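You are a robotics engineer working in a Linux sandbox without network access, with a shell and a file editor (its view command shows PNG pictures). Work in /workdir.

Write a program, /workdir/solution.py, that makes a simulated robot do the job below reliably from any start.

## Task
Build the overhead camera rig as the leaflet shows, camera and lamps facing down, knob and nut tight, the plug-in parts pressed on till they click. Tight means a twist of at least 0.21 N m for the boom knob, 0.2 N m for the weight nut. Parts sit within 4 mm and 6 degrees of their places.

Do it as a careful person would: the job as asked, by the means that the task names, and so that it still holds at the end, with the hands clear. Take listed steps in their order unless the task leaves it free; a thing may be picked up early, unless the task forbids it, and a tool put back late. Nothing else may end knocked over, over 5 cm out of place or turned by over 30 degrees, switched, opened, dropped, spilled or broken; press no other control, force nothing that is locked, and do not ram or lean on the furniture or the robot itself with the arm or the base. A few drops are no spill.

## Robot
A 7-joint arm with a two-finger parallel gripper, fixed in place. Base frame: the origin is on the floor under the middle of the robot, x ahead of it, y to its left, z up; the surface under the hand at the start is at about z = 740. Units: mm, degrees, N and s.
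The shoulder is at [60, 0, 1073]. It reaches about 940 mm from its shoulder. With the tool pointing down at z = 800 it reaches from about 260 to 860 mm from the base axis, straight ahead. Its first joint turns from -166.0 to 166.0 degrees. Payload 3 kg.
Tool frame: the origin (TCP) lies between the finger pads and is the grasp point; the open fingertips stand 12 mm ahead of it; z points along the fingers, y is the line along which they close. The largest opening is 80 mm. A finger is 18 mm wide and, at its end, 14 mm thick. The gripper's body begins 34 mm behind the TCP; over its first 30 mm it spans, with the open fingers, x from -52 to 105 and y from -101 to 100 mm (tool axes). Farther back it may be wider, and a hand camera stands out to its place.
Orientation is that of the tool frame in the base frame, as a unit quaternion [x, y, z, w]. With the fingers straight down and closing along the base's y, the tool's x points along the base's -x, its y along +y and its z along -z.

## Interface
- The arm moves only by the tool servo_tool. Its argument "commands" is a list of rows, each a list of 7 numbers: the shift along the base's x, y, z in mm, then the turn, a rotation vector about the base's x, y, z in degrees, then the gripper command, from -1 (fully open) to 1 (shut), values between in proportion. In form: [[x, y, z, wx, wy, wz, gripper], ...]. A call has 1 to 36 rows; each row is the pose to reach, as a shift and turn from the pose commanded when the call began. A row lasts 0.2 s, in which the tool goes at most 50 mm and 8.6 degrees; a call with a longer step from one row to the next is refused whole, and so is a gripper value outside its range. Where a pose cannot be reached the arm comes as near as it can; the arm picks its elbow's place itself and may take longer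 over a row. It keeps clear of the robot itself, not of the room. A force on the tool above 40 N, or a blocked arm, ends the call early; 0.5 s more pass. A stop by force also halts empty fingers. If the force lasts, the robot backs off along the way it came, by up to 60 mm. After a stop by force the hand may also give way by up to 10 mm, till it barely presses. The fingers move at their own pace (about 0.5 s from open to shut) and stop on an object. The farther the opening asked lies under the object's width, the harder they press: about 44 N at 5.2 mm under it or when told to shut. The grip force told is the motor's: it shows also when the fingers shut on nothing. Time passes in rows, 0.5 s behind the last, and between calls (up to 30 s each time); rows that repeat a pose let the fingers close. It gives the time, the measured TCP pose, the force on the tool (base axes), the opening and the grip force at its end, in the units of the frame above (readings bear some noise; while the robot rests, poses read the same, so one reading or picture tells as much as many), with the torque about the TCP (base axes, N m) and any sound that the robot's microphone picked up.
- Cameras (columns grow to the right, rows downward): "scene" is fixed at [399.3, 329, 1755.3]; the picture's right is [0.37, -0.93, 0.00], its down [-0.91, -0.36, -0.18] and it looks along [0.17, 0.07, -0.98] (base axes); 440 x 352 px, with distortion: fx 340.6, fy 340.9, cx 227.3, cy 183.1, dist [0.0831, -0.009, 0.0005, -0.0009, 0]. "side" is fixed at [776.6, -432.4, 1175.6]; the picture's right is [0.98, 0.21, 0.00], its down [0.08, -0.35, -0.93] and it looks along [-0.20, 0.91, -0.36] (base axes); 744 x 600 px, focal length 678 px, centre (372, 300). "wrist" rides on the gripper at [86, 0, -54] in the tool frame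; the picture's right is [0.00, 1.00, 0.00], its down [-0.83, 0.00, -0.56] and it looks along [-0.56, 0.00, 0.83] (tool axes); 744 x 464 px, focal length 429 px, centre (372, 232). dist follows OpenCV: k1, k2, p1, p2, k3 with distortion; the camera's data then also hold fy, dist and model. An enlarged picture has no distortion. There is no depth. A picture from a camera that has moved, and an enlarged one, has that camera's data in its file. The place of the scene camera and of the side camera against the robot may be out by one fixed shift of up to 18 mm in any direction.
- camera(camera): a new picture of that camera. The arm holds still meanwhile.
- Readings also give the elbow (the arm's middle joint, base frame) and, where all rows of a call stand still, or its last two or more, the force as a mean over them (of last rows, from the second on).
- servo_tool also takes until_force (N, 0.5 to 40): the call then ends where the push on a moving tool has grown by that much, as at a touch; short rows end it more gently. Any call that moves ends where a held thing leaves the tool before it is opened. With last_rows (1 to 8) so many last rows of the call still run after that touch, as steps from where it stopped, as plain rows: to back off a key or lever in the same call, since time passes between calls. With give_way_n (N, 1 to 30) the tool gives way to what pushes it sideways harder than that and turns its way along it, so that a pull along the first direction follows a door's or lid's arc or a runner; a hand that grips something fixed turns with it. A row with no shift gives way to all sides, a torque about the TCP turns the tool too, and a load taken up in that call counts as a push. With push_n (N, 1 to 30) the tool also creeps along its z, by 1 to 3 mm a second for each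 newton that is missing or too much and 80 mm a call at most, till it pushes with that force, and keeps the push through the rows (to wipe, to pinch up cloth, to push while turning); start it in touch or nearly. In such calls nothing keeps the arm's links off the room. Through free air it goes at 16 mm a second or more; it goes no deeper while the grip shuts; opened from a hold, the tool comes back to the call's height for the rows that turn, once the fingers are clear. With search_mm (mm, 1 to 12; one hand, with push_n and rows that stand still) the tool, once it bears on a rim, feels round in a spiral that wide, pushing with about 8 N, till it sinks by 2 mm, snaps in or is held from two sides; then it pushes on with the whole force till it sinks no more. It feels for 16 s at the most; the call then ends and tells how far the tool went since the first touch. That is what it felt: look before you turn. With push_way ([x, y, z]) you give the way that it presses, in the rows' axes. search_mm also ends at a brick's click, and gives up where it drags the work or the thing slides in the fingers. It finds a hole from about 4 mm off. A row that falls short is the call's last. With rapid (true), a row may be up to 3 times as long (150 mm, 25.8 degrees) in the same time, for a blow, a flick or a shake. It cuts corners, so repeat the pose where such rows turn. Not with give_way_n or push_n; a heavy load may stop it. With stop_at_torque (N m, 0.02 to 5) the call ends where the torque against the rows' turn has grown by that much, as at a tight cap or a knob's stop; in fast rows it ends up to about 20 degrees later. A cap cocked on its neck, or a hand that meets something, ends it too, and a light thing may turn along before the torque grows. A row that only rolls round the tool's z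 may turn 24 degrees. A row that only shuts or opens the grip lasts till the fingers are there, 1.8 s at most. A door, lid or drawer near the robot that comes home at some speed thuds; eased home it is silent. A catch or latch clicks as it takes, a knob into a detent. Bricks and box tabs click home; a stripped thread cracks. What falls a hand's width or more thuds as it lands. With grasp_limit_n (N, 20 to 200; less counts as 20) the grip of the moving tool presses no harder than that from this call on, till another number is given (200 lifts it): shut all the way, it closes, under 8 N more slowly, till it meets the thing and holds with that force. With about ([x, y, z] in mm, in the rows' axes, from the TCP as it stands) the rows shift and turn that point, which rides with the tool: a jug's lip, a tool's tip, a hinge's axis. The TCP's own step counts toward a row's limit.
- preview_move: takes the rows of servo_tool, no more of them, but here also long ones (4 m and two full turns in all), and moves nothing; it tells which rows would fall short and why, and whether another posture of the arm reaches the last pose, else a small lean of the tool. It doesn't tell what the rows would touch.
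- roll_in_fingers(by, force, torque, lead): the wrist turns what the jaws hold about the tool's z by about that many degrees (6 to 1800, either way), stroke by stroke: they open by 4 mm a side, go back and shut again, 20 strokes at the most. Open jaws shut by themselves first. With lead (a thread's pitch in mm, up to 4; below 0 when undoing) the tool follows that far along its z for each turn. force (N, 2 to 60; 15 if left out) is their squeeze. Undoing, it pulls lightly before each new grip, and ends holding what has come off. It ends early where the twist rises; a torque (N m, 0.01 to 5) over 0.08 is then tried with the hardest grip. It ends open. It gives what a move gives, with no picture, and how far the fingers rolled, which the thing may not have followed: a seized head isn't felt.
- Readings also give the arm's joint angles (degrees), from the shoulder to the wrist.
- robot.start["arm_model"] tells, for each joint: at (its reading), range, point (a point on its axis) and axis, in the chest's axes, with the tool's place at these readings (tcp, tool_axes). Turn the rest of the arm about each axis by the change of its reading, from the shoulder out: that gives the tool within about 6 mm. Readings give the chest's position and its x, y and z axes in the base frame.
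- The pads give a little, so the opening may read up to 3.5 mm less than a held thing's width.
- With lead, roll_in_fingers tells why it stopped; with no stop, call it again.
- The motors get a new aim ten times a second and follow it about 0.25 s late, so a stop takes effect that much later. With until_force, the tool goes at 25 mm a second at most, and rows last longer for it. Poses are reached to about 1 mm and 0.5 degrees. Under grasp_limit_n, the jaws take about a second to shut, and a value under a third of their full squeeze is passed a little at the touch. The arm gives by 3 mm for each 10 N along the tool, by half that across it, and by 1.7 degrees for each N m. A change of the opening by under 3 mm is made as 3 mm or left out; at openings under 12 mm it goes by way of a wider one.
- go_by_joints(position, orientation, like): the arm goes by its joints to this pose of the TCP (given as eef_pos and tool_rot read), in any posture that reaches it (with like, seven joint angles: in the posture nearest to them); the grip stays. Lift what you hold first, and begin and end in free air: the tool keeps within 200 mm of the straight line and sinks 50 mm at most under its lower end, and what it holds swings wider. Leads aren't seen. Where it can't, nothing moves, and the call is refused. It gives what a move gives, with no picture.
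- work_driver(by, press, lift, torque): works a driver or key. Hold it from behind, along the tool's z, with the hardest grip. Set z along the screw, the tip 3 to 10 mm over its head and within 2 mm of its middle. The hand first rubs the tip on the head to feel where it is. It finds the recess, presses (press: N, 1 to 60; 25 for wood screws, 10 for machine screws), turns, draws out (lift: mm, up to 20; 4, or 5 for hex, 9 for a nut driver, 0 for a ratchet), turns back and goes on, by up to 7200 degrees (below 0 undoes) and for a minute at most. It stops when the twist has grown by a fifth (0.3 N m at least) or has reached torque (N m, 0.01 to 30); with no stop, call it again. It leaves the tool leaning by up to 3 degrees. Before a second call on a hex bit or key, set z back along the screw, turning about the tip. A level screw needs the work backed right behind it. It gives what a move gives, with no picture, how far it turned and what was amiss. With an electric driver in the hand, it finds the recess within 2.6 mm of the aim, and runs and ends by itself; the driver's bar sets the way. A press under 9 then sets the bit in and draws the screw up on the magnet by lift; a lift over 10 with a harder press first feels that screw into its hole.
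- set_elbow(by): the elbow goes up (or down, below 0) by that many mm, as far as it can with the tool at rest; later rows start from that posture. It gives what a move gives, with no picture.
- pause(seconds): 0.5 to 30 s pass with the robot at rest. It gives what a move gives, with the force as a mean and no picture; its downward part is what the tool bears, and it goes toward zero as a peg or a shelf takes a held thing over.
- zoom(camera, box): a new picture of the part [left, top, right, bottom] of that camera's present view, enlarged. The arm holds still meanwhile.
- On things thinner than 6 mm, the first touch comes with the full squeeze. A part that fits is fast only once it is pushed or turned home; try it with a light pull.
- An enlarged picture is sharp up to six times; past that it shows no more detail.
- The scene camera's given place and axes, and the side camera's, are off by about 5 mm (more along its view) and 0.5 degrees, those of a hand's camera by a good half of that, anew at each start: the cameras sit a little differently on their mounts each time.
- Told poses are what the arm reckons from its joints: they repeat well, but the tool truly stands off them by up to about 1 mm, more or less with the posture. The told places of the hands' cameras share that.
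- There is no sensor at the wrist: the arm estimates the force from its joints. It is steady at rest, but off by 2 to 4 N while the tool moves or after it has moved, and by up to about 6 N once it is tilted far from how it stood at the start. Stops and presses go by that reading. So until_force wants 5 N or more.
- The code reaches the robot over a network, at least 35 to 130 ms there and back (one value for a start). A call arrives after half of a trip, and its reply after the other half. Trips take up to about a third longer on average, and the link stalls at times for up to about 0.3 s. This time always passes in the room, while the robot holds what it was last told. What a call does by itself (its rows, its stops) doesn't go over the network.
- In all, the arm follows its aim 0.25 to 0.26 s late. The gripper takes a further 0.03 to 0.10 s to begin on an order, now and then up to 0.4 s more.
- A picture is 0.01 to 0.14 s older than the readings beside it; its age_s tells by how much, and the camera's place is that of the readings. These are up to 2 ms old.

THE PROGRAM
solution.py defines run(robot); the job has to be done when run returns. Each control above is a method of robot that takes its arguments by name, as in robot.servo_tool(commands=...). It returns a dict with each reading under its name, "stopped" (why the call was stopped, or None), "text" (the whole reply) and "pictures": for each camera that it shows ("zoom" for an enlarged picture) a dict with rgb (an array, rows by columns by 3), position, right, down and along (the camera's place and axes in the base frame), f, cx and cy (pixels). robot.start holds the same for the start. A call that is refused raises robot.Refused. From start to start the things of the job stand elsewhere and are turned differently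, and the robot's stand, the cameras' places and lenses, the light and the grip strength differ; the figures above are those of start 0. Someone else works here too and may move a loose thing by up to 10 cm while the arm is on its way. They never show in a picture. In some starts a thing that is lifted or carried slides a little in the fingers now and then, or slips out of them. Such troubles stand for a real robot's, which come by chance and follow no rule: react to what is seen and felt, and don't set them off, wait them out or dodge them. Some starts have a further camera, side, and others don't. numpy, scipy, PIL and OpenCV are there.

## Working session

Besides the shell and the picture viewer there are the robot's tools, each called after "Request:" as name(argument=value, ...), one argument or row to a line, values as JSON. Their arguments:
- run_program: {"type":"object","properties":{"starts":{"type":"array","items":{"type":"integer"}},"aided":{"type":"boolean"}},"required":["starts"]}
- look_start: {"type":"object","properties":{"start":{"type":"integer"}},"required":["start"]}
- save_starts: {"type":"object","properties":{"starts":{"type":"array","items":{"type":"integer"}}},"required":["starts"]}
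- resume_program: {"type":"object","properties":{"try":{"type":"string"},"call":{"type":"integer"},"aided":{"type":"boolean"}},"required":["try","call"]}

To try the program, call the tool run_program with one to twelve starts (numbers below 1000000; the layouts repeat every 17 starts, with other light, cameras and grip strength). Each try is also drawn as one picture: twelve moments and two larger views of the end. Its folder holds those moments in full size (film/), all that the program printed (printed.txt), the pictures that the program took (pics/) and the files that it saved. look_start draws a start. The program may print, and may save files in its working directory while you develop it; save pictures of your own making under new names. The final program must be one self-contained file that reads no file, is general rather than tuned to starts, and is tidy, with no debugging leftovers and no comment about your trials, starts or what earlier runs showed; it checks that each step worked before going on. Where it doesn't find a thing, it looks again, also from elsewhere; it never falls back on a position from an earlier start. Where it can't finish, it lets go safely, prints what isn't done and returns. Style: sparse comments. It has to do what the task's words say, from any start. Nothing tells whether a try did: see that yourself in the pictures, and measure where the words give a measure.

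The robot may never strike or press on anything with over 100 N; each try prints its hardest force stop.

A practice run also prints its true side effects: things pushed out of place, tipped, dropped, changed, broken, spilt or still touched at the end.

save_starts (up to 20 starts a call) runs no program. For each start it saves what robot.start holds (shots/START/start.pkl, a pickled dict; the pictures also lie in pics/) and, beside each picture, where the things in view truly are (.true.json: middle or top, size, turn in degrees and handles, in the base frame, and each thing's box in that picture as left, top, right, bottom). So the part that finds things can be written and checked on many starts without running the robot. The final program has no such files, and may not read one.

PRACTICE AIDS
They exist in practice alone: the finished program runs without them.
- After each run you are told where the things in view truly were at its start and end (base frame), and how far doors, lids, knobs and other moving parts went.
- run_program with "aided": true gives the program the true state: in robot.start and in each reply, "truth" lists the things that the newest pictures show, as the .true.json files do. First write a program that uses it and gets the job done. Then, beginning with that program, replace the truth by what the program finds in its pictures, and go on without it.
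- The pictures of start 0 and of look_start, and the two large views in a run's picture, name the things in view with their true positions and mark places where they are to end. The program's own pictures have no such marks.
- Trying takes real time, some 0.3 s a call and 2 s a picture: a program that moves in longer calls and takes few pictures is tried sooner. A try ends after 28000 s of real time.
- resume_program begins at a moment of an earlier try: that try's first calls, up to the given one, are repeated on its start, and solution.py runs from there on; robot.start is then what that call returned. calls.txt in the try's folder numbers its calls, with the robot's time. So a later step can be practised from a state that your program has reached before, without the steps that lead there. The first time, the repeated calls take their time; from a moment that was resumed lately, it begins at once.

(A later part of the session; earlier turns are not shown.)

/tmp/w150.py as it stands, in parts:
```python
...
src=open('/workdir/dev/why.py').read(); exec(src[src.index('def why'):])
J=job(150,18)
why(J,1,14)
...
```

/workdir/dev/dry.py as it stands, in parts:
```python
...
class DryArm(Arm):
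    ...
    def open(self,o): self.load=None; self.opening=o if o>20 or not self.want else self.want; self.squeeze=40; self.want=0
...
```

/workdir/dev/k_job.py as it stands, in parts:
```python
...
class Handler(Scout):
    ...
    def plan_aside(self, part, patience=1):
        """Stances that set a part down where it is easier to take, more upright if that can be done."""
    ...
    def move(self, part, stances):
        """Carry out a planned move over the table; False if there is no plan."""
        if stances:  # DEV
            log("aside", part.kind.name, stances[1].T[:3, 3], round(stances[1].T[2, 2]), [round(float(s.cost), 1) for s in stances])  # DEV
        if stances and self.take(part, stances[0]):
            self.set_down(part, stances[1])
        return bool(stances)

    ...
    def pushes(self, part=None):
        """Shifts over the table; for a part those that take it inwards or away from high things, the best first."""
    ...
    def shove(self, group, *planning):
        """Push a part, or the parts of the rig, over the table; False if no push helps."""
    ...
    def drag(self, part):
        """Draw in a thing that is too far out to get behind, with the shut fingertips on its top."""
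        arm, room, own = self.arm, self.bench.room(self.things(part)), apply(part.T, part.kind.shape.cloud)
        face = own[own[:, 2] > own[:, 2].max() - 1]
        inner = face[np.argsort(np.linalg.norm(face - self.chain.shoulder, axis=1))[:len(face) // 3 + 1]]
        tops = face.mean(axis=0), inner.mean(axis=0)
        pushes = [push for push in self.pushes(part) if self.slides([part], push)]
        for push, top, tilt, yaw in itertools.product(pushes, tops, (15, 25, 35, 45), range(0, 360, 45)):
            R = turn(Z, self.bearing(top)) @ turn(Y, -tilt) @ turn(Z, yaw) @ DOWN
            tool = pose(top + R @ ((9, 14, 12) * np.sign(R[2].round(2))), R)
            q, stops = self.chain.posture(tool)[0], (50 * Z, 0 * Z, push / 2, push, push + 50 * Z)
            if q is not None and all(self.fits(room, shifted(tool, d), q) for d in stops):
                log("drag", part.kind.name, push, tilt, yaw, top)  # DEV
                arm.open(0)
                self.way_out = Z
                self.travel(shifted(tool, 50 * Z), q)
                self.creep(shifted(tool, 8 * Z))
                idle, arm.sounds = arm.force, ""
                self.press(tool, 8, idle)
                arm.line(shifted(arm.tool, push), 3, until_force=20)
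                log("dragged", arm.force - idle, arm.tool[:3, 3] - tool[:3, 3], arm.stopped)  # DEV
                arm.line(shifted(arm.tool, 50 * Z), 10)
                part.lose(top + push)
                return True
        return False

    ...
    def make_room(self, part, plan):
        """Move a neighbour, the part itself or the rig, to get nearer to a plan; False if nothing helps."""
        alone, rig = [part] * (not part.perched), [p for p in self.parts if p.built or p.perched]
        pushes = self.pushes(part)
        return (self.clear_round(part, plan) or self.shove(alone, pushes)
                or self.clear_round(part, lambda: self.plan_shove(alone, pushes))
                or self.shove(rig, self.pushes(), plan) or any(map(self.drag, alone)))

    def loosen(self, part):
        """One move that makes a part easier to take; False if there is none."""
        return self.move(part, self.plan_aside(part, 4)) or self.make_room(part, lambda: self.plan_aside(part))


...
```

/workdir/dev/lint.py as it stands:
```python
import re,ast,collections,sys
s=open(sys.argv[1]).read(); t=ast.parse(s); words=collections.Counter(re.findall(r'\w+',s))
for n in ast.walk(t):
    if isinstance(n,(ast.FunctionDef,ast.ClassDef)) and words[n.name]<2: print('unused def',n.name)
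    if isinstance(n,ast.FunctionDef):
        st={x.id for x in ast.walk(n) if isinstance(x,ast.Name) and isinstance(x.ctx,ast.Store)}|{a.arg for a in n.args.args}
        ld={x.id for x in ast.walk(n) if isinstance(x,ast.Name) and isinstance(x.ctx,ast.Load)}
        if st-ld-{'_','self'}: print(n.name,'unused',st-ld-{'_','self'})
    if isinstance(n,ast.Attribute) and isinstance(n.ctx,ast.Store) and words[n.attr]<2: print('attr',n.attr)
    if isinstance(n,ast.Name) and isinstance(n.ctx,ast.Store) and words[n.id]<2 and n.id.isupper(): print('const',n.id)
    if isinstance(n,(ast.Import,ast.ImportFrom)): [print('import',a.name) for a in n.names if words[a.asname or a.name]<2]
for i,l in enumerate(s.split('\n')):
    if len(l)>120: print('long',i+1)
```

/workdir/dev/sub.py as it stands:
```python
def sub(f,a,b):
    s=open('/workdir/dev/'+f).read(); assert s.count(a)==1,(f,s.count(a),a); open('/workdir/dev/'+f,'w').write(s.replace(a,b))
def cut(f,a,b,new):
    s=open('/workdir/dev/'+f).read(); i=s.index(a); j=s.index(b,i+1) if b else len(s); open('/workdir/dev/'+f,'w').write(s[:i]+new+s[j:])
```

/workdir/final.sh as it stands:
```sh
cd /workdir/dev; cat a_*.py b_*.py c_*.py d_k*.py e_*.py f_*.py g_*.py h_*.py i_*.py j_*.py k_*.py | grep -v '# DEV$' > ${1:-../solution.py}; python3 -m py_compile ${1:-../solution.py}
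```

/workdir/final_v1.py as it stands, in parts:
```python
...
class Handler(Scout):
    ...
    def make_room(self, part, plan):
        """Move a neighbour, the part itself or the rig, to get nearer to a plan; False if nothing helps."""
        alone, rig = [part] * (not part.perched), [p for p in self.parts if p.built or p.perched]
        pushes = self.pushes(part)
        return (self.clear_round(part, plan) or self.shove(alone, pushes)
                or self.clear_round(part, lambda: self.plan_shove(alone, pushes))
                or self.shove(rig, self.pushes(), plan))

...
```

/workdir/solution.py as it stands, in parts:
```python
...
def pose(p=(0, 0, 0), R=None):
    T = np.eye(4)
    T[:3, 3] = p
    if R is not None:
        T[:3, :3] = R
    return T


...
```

```bash
cd /workdir && python3 - <<'EOF'
exec(open('dev/sub.py').read())
sub('k_job.py','''                or self.shove(rig, self.pushes(), plan) or any(map(self.drag, alone)))''','''                or self.shove(rig, self.pushes(), plan))''')
sub('k_job.py','''        return self.move(part, self.plan_aside(part, 4)) or self.make_room(part, lambda: self.plan_aside(part))''','''        return (self.move(part, self.plan_aside(part, 4)) or self.make_room(part, lambda: self.plan_aside(part))
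                or (not part.perched and self.drag(part)))''')
sub('k_job.py','''            tool = pose(top + R @ ((9, 14, 12) * np.sign(R[2].round(2))), R)
''','''            lowest_tip = -np.sign(R[2].round(2)) * (9, 14, 12)
            tool = pose(top - R @ lowest_tip, R)
''')
EOF
python3 /tmp/w150.py | tail -2 | cut -c1-200; sh final.sh && python3 dev/lint.py solution.py; grep -n "DEV\|[^a-z_.]log(" solution.py; wc -l solution.py; cp solution.py final_v2.py; grep -n "def drag" -A26 solution.py; cat dev/dry.py | head -100
```

```text
----
False
unused def run
outline unused {'eye', 'step'}
2267 solution.py
1903:    def drag(self, part):
1904-        """Draw in a thing that is too far out to get behind, with the shut fingertips on its top."""
1905-        arm, room, own = self.arm, self.bench.room(self.things(part)), apply(part.T, part.kind.shape.cloud)
1906-        face = own[own[:, 2] > own[:, 2].max() - 1]
1907-        inner = face[np.argsort(np.linalg.norm(face - self.chain.shoulder, axis=1))[:len(face) // 3 + 1]]
1908-        tops = face.mean(axis=0), inner.mean(axis=0)
1909-        pushes = [push for push in self.pushes(part) if self.slides([part], push)]
1910-        for push, top, tilt, yaw in itertools.product(pushes, tops, (15, 25, 35, 45), range(0, 360, 45)):
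1911-            R = turn(Z, self.bearing(top)) @ turn(Y, -tilt) @ turn(Z, yaw) @ DOWN
1912-            lowest_tip = -np.sign(R[2].round(2)) * (9, 14, 12)
1913-            tool = pose(top - R @ lowest_tip, R)
1914-            q, stops = self.chain.posture(tool)[0], (50 * Z, 0 * Z, push / 2, push, push + 50 * Z)
1915-            if q is not None and all(self.fits(room, shifted(tool, d), q) for d in stops):
1916-                arm.open(0)
1917-                self.way_out = Z
1918-                self.travel(shifted(tool, 50 * Z), q)
1919-                self.creep(shifted(tool, 8 * Z))
1920-                idle, arm.sounds = arm.force, ""
1921-                self.press(tool, 8, idle)
1922-                arm.line(shifted(arm.tool, push), 3, until_force=20)
1923-                arm.line(shifted(arm.tool, 50 * Z), 10)
1924-                part.lose(top + push)
1925-                return True
1926-        return False
1927-
1928-    def clear_round(self, part, plan):
1929-        """Set aside a neighbour of a part so that a plan can be made; False if that doesn't help."""
"""dry.py FIRST LAST [slip share]: the planner on made-up layouts, with perfect eyes and no physics"""
__name__='x'; exec(open('/workdir/dev/show.py').read())
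import time,traceback
np.set_printoptions(precision=0,suppress=True,linewidth=200)
W=pickle.load(open('/workdir/dev/worlds.pkl','rb')); ST=pickle.load(open('/workdir/shots/0/start.pkl','rb')); LINES=[]; DEV={'tail':0}
def log(*a):
    LINES.append(' '.join(map(str,a))); open(f'/tmp/dry{SEED[0]}.txt','w').write('\n'.join(LINES)+'\n')
SEED=[0]
class Robot:
    start=ST
    class Refused(Exception): pass
class DryArm(Arm):
    def follow(self,poses,**o):
        for T in poses:
            q,s=self.chain.posture(T,self.q,5)
            if q is None or s>40: raise Trouble('DRY unreachable')
            self.q,self.tool=q,T
    def shift(self,by=(0,0,0),rows=3,**o): self.follow([shifted(self.tool,by)])
    def swing(self,a,q,speed): self.q,self.tool=q,self.chain.forward(q)[0]
    def open(self,o): self.load=None; self.opening=o if o>20 or not self.want else self.want; self.squeeze=40; self.want=0
    def look(self): return View(dict(rgb=np.zeros((464,744,3),np.uint8),f=429,cx=372,cy=232),self.tool,self.mount,[(fingers(round(self.opening)),self.tool)])
def fits(J,part,T,room,spots):
    P=apply(T,part.kind.shape.cloud); m=apply(T,part.kind.shape.middle); r=np.linalg.norm((m-chain.shoulder)[:2])
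    if not 300<r<(835 if part.kind in(BOOM,BASE,THICK) else 884) or spots(P).min()<12: return False
    for s,U in J.things(part):
        if np.linalg.norm(apply(U,s.middle)-m)<s.radius+part.kind.shape.radius+room+5:
            if s.depth(apply(inv(U),P)).max()>0 or part.kind.shape.depth(apply(inv(T)@U,s.cloud)).max()>0: return False
            if room and cKDTree(apply(U,s.cloud)[:,:2]).query(P[:,:2])[0].min()<room: return False
    return True
_lose=Part.lose
def lose(self,near): self.was=self.T; _lose(self,near)
Part.lose=lose
class Dry(Builder):
    def __init__(self,seed,slips):
        global Arm
        super().__init__(Robot); self.arm=DryArm(Robot); self.arm.want=0; self.rng=np.random.default_rng(seed); self.seed,self.slips,self.fell=seed,slips,{}
    def survey(self):
        if self.seed>=100:
            v=next(v for v in (rv(self.seed,n) for n in range(9,14)) if v.parts[2].T is not None); B=self.bench=bench_of(v); self.inland=B.spots()[1]
            self.overlook(NEAR_ROW[:1],B.centre); self.charted=True
            for p,o in zip(self.parts,v.parts): p.T=o.T
            return
        rng=self.rng; w=W[sorted(W)[self.seed%len(W)]]; B=self.bench=Bench(740,w['centre']); B.add_leaflet(*w['leaf']); B.bare,B.clutter=w['bare'],w['clutter']; self.inland=B.spots()[1]
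        self.overlook(NEAR_ROW[:1],B.centre); self.charted=True
        for k in [0,3,1,2,*range(4,15)]:
            p=self.parts[k]; T=w['parts'][k]
            while self.seed>=len(W) and not(k in(0,3) and T is w['parts'][k] and rng.random()<.6 and fits(self,p,T,5,self.inland)):
                xy=apply(w['leaf'][0],(rng.uniform(-340,425),rng.uniform(-500,-10),0))
                T=placed(shifted(p.kind.rests[0],740*Z),(*xy[:2],rng.uniform(0,7)))
                if fits(self,p,T,18,self.inland): break
            p.T=T
    def examine(self,*a): pass
    refresh=confirm_rig=ease=find_rig=examine
    def gauge(self,views): return True
    def track(self,*a): return 1
    def seat_in(self,views,part): return part.seat
    def press(self,goal,*a): self.arm.line(goal); self.arm.sounds='snap'; return 0
    def creep(self,tool,step=4): self.arm.stopped=None; self.arm.line(tool,10)
    def judge(self,part,views): part.T,part.perched,part.built=part.seat,True,True
    def screw_down(self,part): part.fast=True; self.arm.line(shifted(self.arm.tool,60*Z))
    def inspect(self,part):
        if part not in self.fell: super().inspect(part)
        else: part.lose(self.arm.tool[:3,3])
    def take(self,part,stance):
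        was=part.T; _open=self.arm.open
        def op(o): self.arm.want=stance.load.width if o<stance.load.width-3 else 0; _open(o)
        self.arm.open=op
        try: r=super().take(part,stance)
        finally: del self.arm.open
        rng=self.rng
        if r and part is not self.base and rng.random()<self.slips:
            while True:
                xy=self.base.T[:3,3]+rng.normal(0,90,3) if rng.random()<.5 else was[:3,3]+rng.random()*(self.base.T-was)[:3,3]+rng.normal(0,50,3)
                on=np.linalg.norm((xy-self.base.T[:3,3])[:2])<55 and part.kind is not BOOM
                T=placed(shifted(part.kind.rests[rng.integers(len(part.kind.rests))],(740.1+20*on)*Z),(*xy[:2],rng.uniform(0,7)))
                if fits(self,part,T,0,self.inland): break
            self.fell[part]=T; self.arm.load=None; self.arm.opening=0
            raise Trouble(f'DRY slip {part.kind.name} up{T[2,2]:.0f} at {apply(inv(self.base.T)@T,part.kind.shape.middle)}')
        return r
    def lay_down(self): raise Trouble('DRY lay_down')
    def search(self,part):
        if part in self.fell: part.T=self.fell.pop(part)
        elif part.last is not None and getattr(part,'was',None) is not None:
            T=part.was
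            if np.abs(T[2,:3]).max()<.99: k=np.abs(T[2,:3]).argmax(); v=T[:3,k]*np.sign(T[2,k]); T=pose(T[:3,3],turn(unit(np.cross(v,Z)),15)@T[:3,:3])
            T=shifted(T,(740.1-apply(T,part.kind.shape.corners)[:,2].min())*Z) if np.linalg.norm((apply(T,part.kind.core)-self.base.T[:3,3])[:2])>65 else T
            part.T=T
        else: part.missing=True
def one(seed,slips):
    LINES.clear(); SEED[0]=seed; t=time.time(); J=Dry(seed,slips); end='ok'
    try: J.work()
    except Trouble as e: end=f'FAIL {e}'
    except Exception: end='CRASH '+traceback.format_exc()[-400:]
    open(f'/tmp/dry{seed}.txt','w').write('\n'.join(LINES)+'\n'); n=lambda w:sum(w in l for l in LINES)
    print(seed,f"{time.time()-t:.0f}s slip{n('DRY slip')} aside{n('aside')} shove{n('shove')} trouble{n('TROUBLE')-n('DRY slip')} noway{n('no free way')+n('no way to')}",end,flush=True); return J
if len(sys.argv)>2:
    for seed in range(int(sys.argv[1]),int(sys.argv[2])+1): one(seed,float(sys.argv[3]) if len(sys.argv)>3 else 0)
```

```bash
cd /workdir && sed -i 's#J=job(150,18)#J=job("/workdir/runs/039_start150",18)#' /tmp/w150.py && python3 /tmp/w150.py | tail -2 | cut -c1-200; nproc; (for r in "14 23" "24 33" "34 43" "44 53"; do timeout 560 python3 dev/dry.py $r 0.05 > /tmp/d_${r// /_}.txt 2>&1 & done; wait); cat /tmp/d_14_23.txt /tmp/d_24_33.txt /tmp/d_34_43.txt /tmp/d_44_53.txt | cut -c1-200
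```

```text
drag thick pole [-83.3  34.    0. ] 25 135 [905.6 107.6 768. ]
planned
2
14 136s slip2 aside3 shove0 trouble0 noway0 ok
15 66s slip0 aside0 shove0 trouble0 noway0 ok
16 58s slip0 aside0 shove0 trouble0 noway0 ok
17 62s slip1 aside0 shove0 trouble0 noway0 ok
18 86s slip1 aside4 shove0 trouble0 noway0 ok
19 69s slip0 aside1 shove0 trouble0 noway0 ok
20 64s slip0 aside0 shove0 trouble0 noway0 ok
24 67s slip0 aside0 shove0 trouble0 noway0 ok
25 65s slip0 aside0 shove0 trouble0 noway0 ok
34 78s slip0 aside2 shove0 trouble0 noway0 ok
35 85s slip0 aside1 shove1 trouble0 noway0 ok
36 155s slip2 aside3 shove1 trouble0 noway0 ok
37 76s slip1 aside2 shove0 trouble0 noway0 ok
38 71s slip1 aside0 shove0 trouble0 noway0 ok
39 68s slip0 aside1 shove0 trouble0 noway0 ok
44 72s slip0 aside0 shove0 trouble0 noway0 ok
45 79s slip0 aside1 shove0 trouble0 noway0 ok
46 91s slip2 aside4 shove0 trouble0 noway0 ok
47 90s slip0 aside2 shove1 trouble0 noway0 ok
48 73s slip1 aside2 shove0 trouble0 noway0 ok
49 106s slip0 aside3 shove1 trouble0 noway0 ok
```

Request:
run_program(
  starts=[204,205,206,207,208,209,210,211,212,213,214,215],
)

```text
start 204: the program ran to its end; ended at 1466 s after 766 calls; force stops 0; side effects: none; picture: runs/041_start204/film.png
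truly, at the start (base frame, mm): rig base middle [610.0, 363.0, 761.0], turned -45.0 degrees; boom arm middle [815.0, 332.0, 768.0], turned -47.0 degrees; counterweight middle [401.0, 604.0, 745.0], turned -43.0 degrees; counterweight middle [596.0, 619.0, 745.0], turned -94.0 degrees; counterweight middle [702.0, 201.0, 745.0], turned -93.0 degrees; small camera middle [683.0, 458.0, 761.0], turned 56.0 degrees; puck lamp middle [410.0, 464.0, 755.0], turned -26.0 degrees; puck lamp middle [442.0, 530.0, 755.0], turned -100.0 degrees; thick pole middle [555.0, 556.0, 753.0], turned 142.0 degrees; thin pole middle [516.0, 488.0, 796.0], turned -12.0 degrees; boom knob middle [803.0, 169.0, 749.0], turned 68.0 degrees; weight nut middle [399.0, 327.0, 748.0], turned -81.0 degrees; camera battery middle [493.0, 228.0, 749.0], turned -137.0 degrees; plug-in microphone middle [474.0, 290.0, 750.0], turned -137.0 degrees; foam windshield middle [612.0, 190.0, 755.0], turned -76.0 degrees
truly, at the end (base frame, mm): rig base middle [610.0, 362.0, 761.0], turned -45.0 degrees; boom arm middle [640.0, 392.0, 953.0], turned 44.0 degrees; counterweight middle [560.0, 314.0, 964.0], turned -150.0 degrees; counterweight middle [560.0, 314.0, 954.0], turned -116.0 degrees; counterweight middle [560.0, 314.0, 944.0], turned 161.0 degrees; small camera middle [706.0, 456.0, 938.0], turned -136.0 degrees; puck lamp middle [664.0, 500.0, 938.0], turned -12.0 degrees; puck lamp middle [749.0, 412.0, 938.0], turned 19.0 degrees; thick pole middle [610.0, 362.0, 813.0], turned -45.0 degrees; thin pole middle [610.0, 362.0, 902.0], turned 135.0 degrees; boom knob middle [610.0, 363.0, 954.0], turned -144.0 degrees; weight nut middle [560.0, 314.0, 978.0], turned -31.0 degrees; camera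 battery middle [706.0, 457.0, 965.0], turned -136.0 degrees; plug-in microphone middle [654.0, 406.0, 963.0], turned -45.0 degrees; foam windshield middle [654.0, 406.0, 984.0], turned -107.0 degrees
The rig is built.

start 205: the program ran to its end; ended at 1515 s after 775 calls; force stops 0; side effects: none; picture: runs/041_start205/film.png
truly, at the start (base frame, mm): rig base middle [646.0, 520.0, 761.0], turned 152.0 degrees; boom arm middle [822.0, 324.0, 768.0], turned -44.0 degrees; counterweight middle [432.0, 587.0, 745.0], turned -31.0 degrees; counterweight middle [448.0, 473.0, 745.0], turned -50.0 degrees; counterweight middle [374.0, 450.0, 745.0], turned -141.0 degrees; small camera middle [502.0, 247.0, 761.0], turned -83.0 degrees; puck lamp middle [382.0, 543.0, 755.0], turned -32.0 degrees; puck lamp middle [582.0, 647.0, 755.0], turned 13.0 degrees; thick pole middle [348.0, 351.0, 753.0], turned -34.0 degrees; thin pole middle [499.0, 565.0, 796.0], turned -51.0 degrees; boom knob middle [762.0, 174.0, 749.0], turned 107.0 degrees; weight nut middle [687.0, 184.0, 748.0], turned -127.0 degrees; camera battery middle [535.0, 333.0, 749.0], turned 133.0 degrees; plug-in microphone middle [659.0, 63.0, 750.0], turned -88.0 degrees; foam windshield middle [797.0, 131.0, 755.0], turned -125.0 degrees
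truly, at the end (base frame, mm): rig base middle [708.0, -58.0, 761.0], turned 12.0 degrees; boom arm middle [700.0, -17.0, 953.0], turned 102.0 degrees; counterweight middle [723.0, -126.0, 964.0], turned 146.0 degrees; counterweight middle [723.0, -126.0, 944.0], turned -38.0 degrees; counterweight middle [723.0, -126.0, 954.0], turned 170.0 degrees; small camera middle [681.0, 74.0, 938.0], turned -78.0 degrees; puck lamp middle [620.0, 61.0, 938.0], turned 175.0 degrees; puck lamp middle [741.0, 87.0, 938.0], turned -50.0 degrees; thick pole middle [708.0, -58.0, 813.0], turned -78.0 degrees; thin pole middle [708.0, -58.0, 902.0], turned -168.0 degrees; boom knob middle [708.0, -58.0, 954.0], turned 161.0 degrees; weight nut middle [722.0, -126.0, 978.0], turned -157.0 degrees; camera battery middle [681.0, 74.0, 965.0], turned -78.0 degrees; plug-in microphone middle [696.0, 3.0, 963.0], turned -59.0 degrees; foam windshield middle [696.0, 3.0, 984.0], turned 142.0 degrees
The rig is built.

start 206: the program ran to its end; ended at 1438 s after 735 calls; force stops 0; side effects: none; picture: runs/041_start206/film.png
truly, at the start (base frame, mm): rig base middle [638.0, -125.0, 761.0], turned -90.0 degrees; boom arm middle [758.0, -252.0, 768.0], turned -90.0 degrees; counterweight middle [622.0, -336.0, 745.0], turned 76.0 degrees; counterweight middle [702.0, -3.0, 745.0], turned 15.0 degrees; counterweight middle [783.0, 28.0, 745.0], turned -11.0 degrees; small camera middle [410.0, -385.0, 761.0], turned -18.0 degrees; puck lamp middle [605.0, -11.0, 755.0], turned 35.0 degrees; puck lamp middle [537.0, 163.0, 755.0], turned 64.0 degrees; thick pole middle [532.0, -73.0, 753.0], turned 83.0 degrees; thin pole middle [868.0, 106.0, 796.0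], turned -92.0 degrees; boom knob middle [677.0, 110.0, 749.0], turned -116.0 degrees; weight nut middle [545.0, 57.0, 748.0], turned 34.0 degrees; camera battery middle [804.0, -81.0, 749.0], turned 124.0 degrees; plug-in microphone middle [561.0, -270.0, 750.0], turned 14.0 degrees; foam windshield middle [514.0, -409.0, 755.0], turned 153.0 degrees
truly, at the end (base frame, mm): rig base middle [638.0, -125.0, 761.0], turned -90.0 degrees; boom arm middle [596.0, -125.0, 953.0], turned -180.0 degrees; counterweight middle [707.0, -124.0, 964.0], turned -133.0 degrees; counterweight middle [708.0, -124.0, 944.0], turned 121.0 degrees; counterweight middle [708.0, -125.0, 954.0], turned -10.0 degrees; small camera middle [503.0, -125.0, 938.0], turned 0.0 degrees; puck lamp middle [503.0, -187.0, 938.0], turned 58.0 degrees; puck lamp middle [503.0, -63.0, 938.0], turned 109.0 degrees; thick pole middle [638.0, -125.0, 813.0], turned -90.0 degrees; thin pole middle [638.0, -125.0, 902.0], turned 90.0 degrees; boom knob middle [638.0, -125.0, 954.0], turned -23.0 degrees; weight nut middle [708.0, -125.0, 978.0], turned -4.0 degrees; camera battery middle [503.0, -125.0, 965.0], turned 0.0 degrees; plug-in microphone middle [576.0, -125.0, 963.0], turned -59.0 degrees; foam windshield middle [576.0, -125.0, 984.0], turned -141.0 degrees
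The rig is built.

start 207: the program ran to its end; ended at 1365 s after 695 calls; force stops 0; side effects: none; picture: runs/041_start207/film.png
truly, at the start (base frame, mm): rig base middle [626.0, -246.0, 761.0], turned -91.0 degrees; boom arm middle [769.0, -400.0, 768.0], turned -95.0 degrees; counterweight middle [603.0, -93.0, 745.0], turned 91.0 degrees; counterweight middle [735.0, -71.0, 745.0], turned 127.0 degrees; counterweight middle [571.0, 20.0, 745.0], turned -162.0 degrees; small camera middle [519.0, -104.0, 761.0], turned -7.0 degrees; puck lamp middle [622.0, 99.0, 755.0], turned 118.0 degrees; puck lamp middle [691.0, 49.0, 755.0], turned 97.0 degrees; thick pole middle [760.0, -161.0, 753.0], turned 177.0 degrees; thin pole middle [804.0, 0.0, 796.0], turned -124.0 degrees; boom knob middle [513.0, -483.0, 749.0], turned 175.0 degrees; weight nut middle [590.0, -37.0, 748.0], turned -160.0 degrees; camera battery middle [585.0, -389.0, 749.0], turned 13.0 degrees; plug-in microphone middle [453.0, -289.0, 750.0], turned -168.0 degrees; foam windshield middle [605.0, -532.0, 755.0], turned 61.0 degrees
truly, at the end (base frame, mm): rig base middle [625.0, -245.0, 761.0], turned -90.0 degrees; boom arm middle [583.0, -246.0, 953.0], turned -180.0 degrees; counterweight middle [695.0, -245.0, 944.0], turned 45.0 degrees; counterweight middle [696.0, -245.0, 954.0], turned 83.0 degrees; counterweight middle [695.0, -245.0, 964.0], turned 108.0 degrees; small camera middle [491.0, -245.0, 938.0], turned 0.0 degrees; puck lamp middle [491.0, -184.0, 938.0], turned -92.0 degrees; puck lamp middle [491.0, -309.0, 938.0], turned 112.0 degrees; thick pole middle [625.0, -245.0, 813.0], turned -90.0 degrees; thin pole middle [625.0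, -245.0, 902.0], turned 91.0 degrees; boom knob middle [625.0, -245.0, 954.0], turned -144.0 degrees; weight nut middle [695.0, -245.0, 978.0], turned -35.0 degrees; camera battery middle [491.0, -245.0, 965.0], turned -180.0 degrees; plug-in microphone middle [563.0, -246.0, 963.0], turned -30.0 degrees; foam windshield middle [563.0, -246.0, 984.0], turned -179.0 degrees
The rig is built.

start 208: the program ran to its end; ended at 1675 s after 888 calls; force stops 0; side effects: none; picture: runs/041_start208/film.png
truly, at the start (base frame, mm): rig base middle [626.0, -128.0, 761.0], turned -91.0 degrees; boom arm middle [766.0, -260.0, 768.0], turned -91.0 degrees; counterweight middle [462.0, -72.0, 745.0], turned 123.0 degrees; counterweight middle [454.0, 23.0, 745.0], turned -17.0 degrees; counterweight middle [610.0, 7.0, 745.0], turned -135.0 degrees; small camera middle [670.0, -476.0, 761.0], turned 96.0 degrees; puck lamp middle [536.0, 62.0, 755.0], turned -100.0 degrees; puck lamp middle [699.0, 125.0, 755.0], turned -5.0 degrees; thick pole middle [415.0, 126.0, 753.0], turned -44.0 degrees; thin pole middle [619.0, 130.0, 796.0], turned -63.0 degrees; boom knob middle [493.0, -142.0, 749.0], turned 93.0 degrees; weight nut middle [777.0, -50.0, 748.0], turned -4.0 degrees; camera battery middle [589.0, -246.0, 749.0], turned 80.0 degrees; plug-in microphone middle [558.0, -392.0, 750.0], turned 135.0 degrees; foam windshield middle [834.0, -425.0, 755.0], turned -26.0 degrees
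truly, at the end (base frame, mm): rig base middle [626.0, -127.0, 761.0], turned -90.0 degrees; boom arm middle [584.0, -128.0, 953.0], turned -180.0 degrees; counterweight middle [696.0, -127.0, 954.0], turned 46.0 degrees; counterweight middle [696.0, -127.0, 964.0], turned 177.0 degrees; counterweight middle [696.0, -127.0, 944.0], turned 32.0 degrees; small camera middle [491.0, -128.0, 938.0], turned -180.0 degrees; puck lamp middle [492.0, -190.0, 938.0], turned 50.0 degrees; puck lamp middle [491.0, -67.0, 938.0], turned -5.0 degrees; thick pole middle [626.0, -127.0, 813.0], turned -90.0 degrees; thin pole middle [626.0, -127.0, 902.0], turned 90.0 degrees; boom knob middle [626.0, -127.0, 954.0], turned -105.0 degrees; weight nut middle [696.0, -127.0, 978.0], turned 78.0 degrees; camera battery middle [490.0, -128.0, 965.0], turned -180.0 degrees; plug-in microphone middle [564.0, -128.0, 963.0], turned -90.0 degrees; foam windshield middle [564.0, -128.0, 984.0], turned -72.0 degrees
The rig is built.

start 209: the program ran to its end; ended at 1351 s after 713 calls; force stops 0; side effects: none; picture: runs/041_start209/film.png
truly, at the start (base frame, mm): rig base middle [765.0, -23.0, 761.0], turned -68.0 degrees; boom arm middle [755.0, -262.0, 768.0], turned -90.0 degrees; counterweight middle [618.0, 19.0, 745.0], turned -132.0 degrees; counterweight middle [364.0, 44.0, 745.0], turned 17.0 degrees; counterweight middle [553.0, 98.0, 745.0], turned 92.0 degrees; small camera middle [584.0, -72.0, 761.0], turned 129.0 degrees; puck lamp middle [713.0, 179.0, 755.0], turned -27.0 degrees; puck lamp middle [835.0, 138.0, 755.0], turned -173.0 degrees; thick pole middle [531.0, 219.0, 753.0], turned -164.0 degrees; thin pole middle [705.0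, 116.0, 796.0], turned -69.0 degrees; boom knob middle [541.0, -235.0, 749.0], turned 119.0 degrees; weight nut middle [640.0, 108.0, 748.0], turned 91.0 degrees; camera battery middle [516.0, -374.0, 749.0], turned -178.0 degrees; plug-in microphone middle [460.0, -83.0, 750.0], turned 51.0 degrees; foam windshield middle [662.0, -491.0, 755.0], turned -147.0 degrees
truly, at the end (base frame, mm): rig base middle [764.0, -23.0, 761.0], turned -69.0 degrees; boom arm middle [779.0, -62.0, 953.0], turned -70.0 degrees; counterweight middle [740.0, 42.0, 944.0], turned -3.0 degrees; counterweight middle [740.0, 42.0, 964.0], turned 53.0 degrees; counterweight middle [740.0, 42.0, 954.0], turned -147.0 degrees; small camera middle [811.0, -149.0, 938.0], turned -69.0 degrees; puck lamp middle [754.0, -171.0, 938.0], turned -157.0 degrees; puck lamp middle [869.0, -128.0, 938.0], turned -152.0 degrees; thick pole middle [764.0, -23.0, 813.0], turned -159.0 degrees; thin pole middle [764.0, -23.0, 902.0], turned 111.0 degrees; boom knob middle [764.0, -23.0, 954.0], turned -32.0 degrees; weight nut middle [740.0, 42.0, 978.0], turned 146.0 degrees; camera battery middle [811.0, -149.0, 965.0], turned -69.0 degrees; plug-in microphone middle [786.0, -81.0, 963.0], turned 140.0 degrees; foam windshield middle [786.0, -81.0, 984.0], turned 11.0 degrees
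The rig is built.

start 210: the program ran to its end; ended at 1629 s after 827 calls; force stops 0; side effects: none; picture: runs/041_start210/film.png
truly, at the start (base frame, mm): rig base middle [638.0, -175.0, 761.0], turned -90.0 degrees; boom arm middle [777.0, -326.0, 768.0], turned -88.0 degrees; counterweight middle [762.0, 13.0, 745.0], turned -77.0 degrees; counterweight middle [464.0, 142.0, 745.0], turned -161.0 degrees; counterweight middle [687.0, 68.0, 745.0], turned -158.0 degrees; small camera middle [656.0, -13.0, 761.0], turned -43.0 degrees; puck lamp middle [470.0, -17.0, 755.0], turned -12.0 degrees; puck lamp middle [582.0, 42.0, 755.0], turned 4.0 degrees; thick pole middle [400.0, -126.0, 753.0], turned -3.0 degrees; thin pole middle [744.0, 103.0, 796.0], turned -78.0 degrees; boom knob middle [634.0, -462.0, 749.0], turned 46.0 degrees; weight nut middle [539.0, -120.0, 748.0], turned 143.0 degrees; camera battery middle [454.0, -258.0, 749.0], turned -169.0 degrees; plug-in microphone middle [538.0, -392.0, 750.0], turned 128.0 degrees; foam windshield middle [650.0, -552.0, 755.0], turned 5.0 degrees
truly, at the end (base frame, mm): rig base middle [638.0, -175.0, 761.0], turned -90.0 degrees; boom arm middle [680.0, -174.0, 953.0], turned 0.0 degrees; counterweight middle [568.0, -175.0, 944.0], turned -136.0 degrees; counterweight middle [567.0, -174.0, 964.0], turned 33.0 degrees; counterweight middle [567.0, -174.0, 954.0], turned -9.0 degrees; small camera middle [772.0, -174.0, 938.0], turned 1.0 degrees; puck lamp middle [773.0, -237.0, 938.0], turned 139.0 degrees; puck lamp middle [773.0, -112.0, 938.0], turned -26.0 degrees; thick pole middle [638.0, -175.0, 813.0], turned -90.0 degrees; thin pole middle [638.0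, -175.0, 902.0], turned -90.0 degrees; boom knob middle [638.0, -175.0, 954.0], turned -13.0 degrees; weight nut middle [568.0, -175.0, 978.0], turned 104.0 degrees; camera battery middle [772.0, -174.0, 964.0], turned -179.0 degrees; plug-in microphone middle [700.0, -174.0, 963.0], turned -90.0 degrees; foam windshield middle [700.0, -174.0, 984.0], turned 56.0 degrees
The rig is built.

start 211: the program ran to its end; ended at 2135 s after 988 calls; force stops 0; side effects: none; picture: runs/041_start211/film.png
truly, at the start (base frame, mm): rig base middle [588.0, 286.0, 761.0], turned 51.0 degrees; boom arm middle [810.0, 354.0, 768.0], turned -47.0 degrees; counterweight middle [418.0, 192.0, 745.0], turned 39.0 degrees; counterweight middle [483.0, 384.0, 745.0], turned 114.0 degrees; counterweight middle [671.0, 472.0, 745.0], turned 4.0 degrees; small camera middle [845.0, 37.0, 761.0], turned -11.0 degrees; puck lamp middle [417.0, 558.0, 755.0], turned -48.0 degrees; puck lamp middle [394.0, 490.0, 755.0], turned -163.0 degrees; thick pole middle [583.0, 539.0, 753.0], turned -164.0 degrees; thin pole middle [474.0, 587.0, 796.0], turned -76.0 degrees; boom knob middle [926.0, 167.0, 749.0], turned 86.0 degrees; weight nut middle [324.0, 358.0, 748.0], turned -71.0 degrees; camera battery middle [800.0, 162.0, 749.0], turned -172.0 degrees; plug-in microphone middle [607.0, 111.0, 750.0], turned -90.0 degrees; foam windshield middle [647.0, 194.0, 755.0], turned -68.0 degrees
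truly, at the end (base frame, mm): rig base middle [588.0, 286.0, 761.0], turned 51.0 degrees; boom arm middle [560.0, 254.0, 953.0], turned -130.0 degrees; counterweight middle [633.0, 340.0, 964.0], turned -177.0 degrees; counterweight middle [633.0, 340.0, 944.0], turned 91.0 degrees; counterweight middle [633.0, 340.0, 954.0], turned -99.0 degrees; small camera middle [499.0, 183.0, 938.0], turned -130.0 degrees; puck lamp middle [452.0, 224.0, 938.0], turned -88.0 degrees; puck lamp middle [547.0, 144.0, 938.0], turned 6.0 degrees; thick pole middle [588.0, 286.0, 813.0], turned -40.0 degrees; thin pole middle [588.0, 286.0, 902.0], turned 140.0 degrees; boom knob middle [588.0, 286.0, 954.0], turned -125.0 degrees; weight nut middle [633.0, 340.0, 978.0], turned 53.0 degrees; camera battery middle [499.0, 183.0, 965.0], turned -130.0 degrees; plug-in microphone middle [547.0, 239.0, 963.0], turned 21.0 degrees; foam windshield middle [547.0, 239.0, 984.0], turned -50.0 degrees
The rig is built.

start 212: the program ran to its end; ended at 1763 s after 892 calls; force stops 0; side effects: none; picture: runs/041_start212/film.png
truly, at the start (base frame, mm): rig base middle [292.0, -610.0, 761.0], turned -135.0 degrees; boom arm middle [296.0, -801.0, 768.0], turned -134.0 degrees; counterweight middle [414.0, -491.0, 745.0], turned -156.0 degrees; counterweight middle [503.0, -648.0, 745.0], turned -9.0 degrees; counterweight middle [250.0, -417.0, 745.0], turned -41.0 degrees; small camera middle [90.0, -653.0, 761.0], turned 148.0 degrees; puck lamp middle [531.0, -424.0, 755.0], turned 161.0 degrees; puck lamp middle [524.0, -556.0, 755.0], turned 19.0 degrees; thick pole middle [473.0, -703.0, 753.0], turned -152.0 degrees; thin pole middle [593.0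, -470.0, 796.0], turned -105.0 degrees; boom knob middle [149.0, -715.0, 749.0], turned -127.0 degrees; weight nut middle [632.0, -576.0, 748.0], turned -29.0 degrees; camera battery middle [91.0, -780.0, 749.0], turned -145.0 degrees; plug-in microphone middle [219.0, -687.0, 750.0], turned -28.0 degrees; foam windshield middle [-9.0, -753.0, 755.0], turned 117.0 degrees
truly, at the end (base frame, mm): rig base middle [292.0, -610.0, 761.0], turned -135.0 degrees; boom arm middle [321.0, -640.0, 953.0], turned -46.0 degrees; counterweight middle [243.0, -560.0, 944.0], turned 174.0 degrees; counterweight middle [243.0, -560.0, 964.0], turned -116.0 degrees; counterweight middle [243.0, -559.0, 954.0], turned -178.0 degrees; small camera middle [385.0, -707.0, 938.0], turned 134.0 degrees; puck lamp middle [341.0, -750.0, 938.0], turned -80.0 degrees; puck lamp middle [429.0, -664.0, 938.0], turned 168.0 degrees; thick pole middle [292.0, -610.0, 813.0], turned 45.0 degrees; thin pole middle [292.0, -610.0, 902.0], turned -136.0 degrees; boom knob middle [292.0, -610.0, 954.0], turned -172.0 degrees; weight nut middle [243.0, -559.0, 978.0], turned -72.0 degrees; camera battery middle [385.0, -707.0, 965.0], turned 134.0 degrees; plug-in microphone middle [335.0, -655.0, 963.0], turned -162.0 degrees; foam windshield middle [335.0, -655.0, 984.0], turned -47.0 degrees
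The rig is built.

start 213: the program ran to its end; ended at 1596 s after 845 calls; force stops 0; side effects: none; picture: runs/041_start213/film.png
truly, at the start (base frame, mm): rig base middle [861.0, -19.0, 761.0], turned 91.0 degrees; boom arm middle [848.0, -234.0, 768.0], turned -86.0 degrees; counterweight middle [649.0, 11.0, 745.0], turned -132.0 degrees; counterweight middle [672.0, -106.0, 745.0], turned -178.0 degrees; counterweight middle [541.0, 93.0, 745.0], turned -21.0 degrees; small camera middle [626.0, -204.0, 761.0], turned -98.0 degrees; puck lamp middle [655.0, 144.0, 755.0], turned 130.0 degrees; puck lamp middle [521.0, -187.0, 755.0], turned 13.0 degrees; thick pole middle [747.0, 133.0, 753.0], turned -93.0 degrees; thin pole middle [810.0, 82.0, 796.0], turned -100.0 degrees; boom knob middle [626.0, -442.0, 749.0], turned -34.0 degrees; weight nut middle [871.0, 147.0, 748.0], turned -90.0 degrees; camera battery middle [558.0, -320.0, 749.0], turned -78.0 degrees; plug-in microphone middle [738.0, -508.0, 750.0], turned 92.0 degrees; foam windshield middle [683.0, -305.0, 755.0], turned 43.0 degrees
truly, at the end (base frame, mm): rig base middle [460.0, -396.0, 761.0], turned -166.0 degrees; boom arm middle [470.0, -436.0, 953.0], turned -76.0 degrees; counterweight middle [444.0, -328.0, 954.0], turned -142.0 degrees; counterweight middle [444.0, -328.0, 944.0], turned 59.0 degrees; counterweight middle [444.0, -328.0, 964.0], turned 179.0 degrees; small camera middle [492.0, -528.0, 938.0], turned -76.0 degrees; puck lamp middle [431.0, -542.0, 938.0], turned 84.0 degrees; puck lamp middle [552.0, -512.0, 938.0], turned 132.0 degrees; thick pole middle [460.0, -396.0, 813.0], turned -76.0 degrees; thin pole middle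 [460.0, -396.0, 902.0], turned -166.0 degrees; boom knob middle [460.0, -396.0, 954.0], turned -141.0 degrees; weight nut middle [444.0, -328.0, 978.0], turned -71.0 degrees; camera battery middle [492.0, -528.0, 965.0], turned 104.0 degrees; plug-in microphone middle [475.0, -456.0, 963.0], turned -151.0 degrees; foam windshield middle [475.0, -456.0, 984.0], turned -33.0 degrees
The rig is built.

start 214: the program ran to its end; ended at 1703 s after 881 calls; force stops 0; side effects: none; picture: runs/041_start214/film.png
truly, at the start (base frame, mm): rig base middle [648.0, -225.0, 761.0], turned -93.0 degrees; boom arm middle [612.0, -396.0, 768.0], turned 178.0 degrees; counterweight middle [635.0, 35.0, 745.0], turned 35.0 degrees; counterweight middle [618.0, -49.0, 745.0], turned 162.0 degrees; counterweight middle [829.0, -366.0, 745.0], turned 8.0 degrees; small camera middle [532.0, -101.0, 761.0], turned -4.0 degrees; puck lamp middle [778.0, 64.0, 755.0], turned 2.0 degrees; puck lamp middle [790.0, -139.0, 755.0], turned -42.0 degrees; thick pole middle [719.0, -61.0, 753.0], turned 171.0 degrees; thin pole middle [833.0, -19.0, 796.0], turned -67.0 degrees; boom knob middle [700.0, -568.0, 749.0], turned 141.0 degrees; weight nut middle [540.0, -5.0, 748.0], turned 138.0 degrees; camera battery middle [517.0, -165.0, 749.0], turned 37.0 degrees; plug-in microphone middle [775.0, -443.0, 750.0], turned 45.0 degrees; foam windshield middle [567.0, -522.0, 755.0], turned -4.0 degrees
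truly, at the end (base frame, mm): rig base middle [648.0, -225.0, 761.0], turned -92.0 degrees; boom arm middle [646.0, -267.0, 953.0], turned -93.0 degrees; counterweight middle [651.0, -155.0, 944.0], turned 141.0 degrees; counterweight middle [651.0, -155.0, 964.0], turned -137.0 degrees; counterweight middle [651.0, -155.0, 954.0], turned -40.0 degrees; small camera middle [642.0, -360.0, 938.0], turned 87.0 degrees; puck lamp middle [579.0, -357.0, 938.0], turned 8.0 degrees; puck lamp middle [704.0, -362.0, 938.0], turned 75.0 degrees; thick pole middle [648.0, -225.0, 813.0], turned -92.0 degrees; thin pole middle [648.0, -225.0, 902.0], turned -2.0 degrees; boom knob middle [648.0, -225.0, 954.0], turned 99.0 degrees; weight nut middle [651.0, -155.0, 978.0], turned -161.0 degrees; camera battery middle [642.0, -360.0, 965.0], turned 87.0 degrees; plug-in microphone middle [645.0, -287.0, 963.0], turned -151.0 degrees; foam windshield middle [645.0, -287.0, 984.0], turned -129.0 degrees
The rig is built.

start 215: the program ran to its end; ended at 1445 s after 759 calls; force stops 0; side effects: none; picture: runs/041_start215/film.png
truly, at the start (base frame, mm): rig base middle [608.0, -197.0, 761.0], turned -87.0 degrees; boom arm middle [758.0, -302.0, 768.0], turned -90.0 degrees; counterweight middle [477.0, -319.0, 745.0], turned 139.0 degrees; counterweight middle [556.0, -38.0, 745.0], turned -2.0 degrees; counterweight middle [469.0, -147.0, 745.0], turned -127.0 degrees; small camera middle [697.0, -33.0, 761.0], turned 178.0 degrees; puck lamp middle [789.0, 32.0, 755.0], turned -71.0 degrees; puck lamp middle [404.0, -58.0, 755.0], turned 105.0 degrees; thick pole middle [632.0, 49.0, 753.0], turned 145.0 degrees; thin pole middle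 [760.0, 138.0, 796.0], turned -125.0 degrees; boom knob middle [609.0, -366.0, 749.0], turned 52.0 degrees; weight nut middle [675.0, 156.0, 748.0], turned -27.0 degrees; camera battery middle [684.0, -534.0, 749.0], turned -13.0 degrees; plug-in microphone middle [620.0, -474.0, 750.0], turned -87.0 degrees; foam windshield middle [568.0, -483.0, 755.0], turned -95.0 degrees
truly, at the end (base frame, mm): rig base middle [608.0, -197.0, 761.0], turned -87.0 degrees; boom arm middle [650.0, -195.0, 953.0], turned 2.0 degrees; counterweight middle [538.0, -200.0, 964.0], turned 156.0 degrees; counterweight middle [538.0, -200.0, 954.0], turned 69.0 degrees; counterweight middle [538.0, -200.0, 944.0], turned 85.0 degrees; small camera middle [743.0, -192.0, 938.0], turned 1.0 degrees; puck lamp middle [746.0, -253.0, 938.0], turned -144.0 degrees; puck lamp middle [740.0, -130.0, 938.0], turned 48.0 degrees; thick pole middle [608.0, -197.0, 813.0], turned -87.0 degrees; thin pole middle [608.0, -197.0, 902.0], turned 3.0 degrees; boom knob middle [608.0, -197.0, 954.0], turned 66.0 degrees; weight nut middle [538.0, -200.0, 978.0], turned -139.0 degrees; camera battery middle [743.0, -192.0, 965.0], turned 1.0 degrees; plug-in microphone middle [670.0, -195.0, 963.0], turned -98.0 degrees; foam windshield middle [670.0, -195.0, 984.0], turned -169.0 degrees
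The rig is built.
```

```bash
cd /workdir && cmp solution.py final_v2.py && cmp solution.py runs/041_start204/solution.py && echo same; ls runs/041_start211 | head; for d in runs/041_*; do echo "$d: $(cat $d/printed.txt | tr '\n' ' ') rolls=$(grep -c roll_in_fingers $d/calls.txt) pics=$(grep -c camera $d/calls.txt)"; done; grep roll_in runs/041_start211/calls.txt; ls runs/041_start211/pics | head -8; cat runs/041_start211/pics/$(ls runs/041_start211/pics | grep json | sed -n 20p) | head -c 700
```

```text
same
calls.txt
film
film.png
pics
printed.txt
solution.py
runs/041_start204: The rig is built.  rolls=6 pics=170
runs/041_start205: The rig is built.  rolls=6 pics=170
runs/041_start206: The rig is built.  rolls=6 pics=163
runs/041_start207: The rig is built.  rolls=6 pics=158
runs/041_start208: The rig is built.  rolls=6 pics=190
runs/041_start209: The rig is built.  rolls=6 pics=153
runs/041_start210: The rig is built.  rolls=6 pics=182
runs/041_start211: The rig is built.  rolls=9 pics=216
runs/041_start212: The rig is built.  rolls=6 pics=195
runs/041_start213: The rig is built.  rolls=6 pics=184
runs/041_start214: The rig is built.  rolls=6 pics=188
runs/041_start215: The rig is built.  rolls=6 pics=171
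317 610.8 s roll_in_fingers
319 674.4 s roll_in_fingers
321 713.4 s roll_in_fingers
664 1373.0 s roll_in_fingers
668 1435.4 s roll_in_fingers
672 1505.2 s roll_in_fingers
676 1580.7 s roll_in_fingers
680 1652.7 s roll_in_fingers
693 1730.3 s roll_in_fingers
000_scene.json
000_scene.png
000_side.json
000_side.png
000_wrist.json
000_wrist.png
006_wrist.json
006_wrist.png
{"position": [805.2, 296.5, 810.3], "right": [-0.812, -0.5837, -0.0017], "down": [-0.4834, 0.6706, 0.5628], "along": [-0.3273, 0.4578, -0.8267], "f": 428.7, "cx": 372.0, "cy": 232.0, "age_s": 0.037}
```

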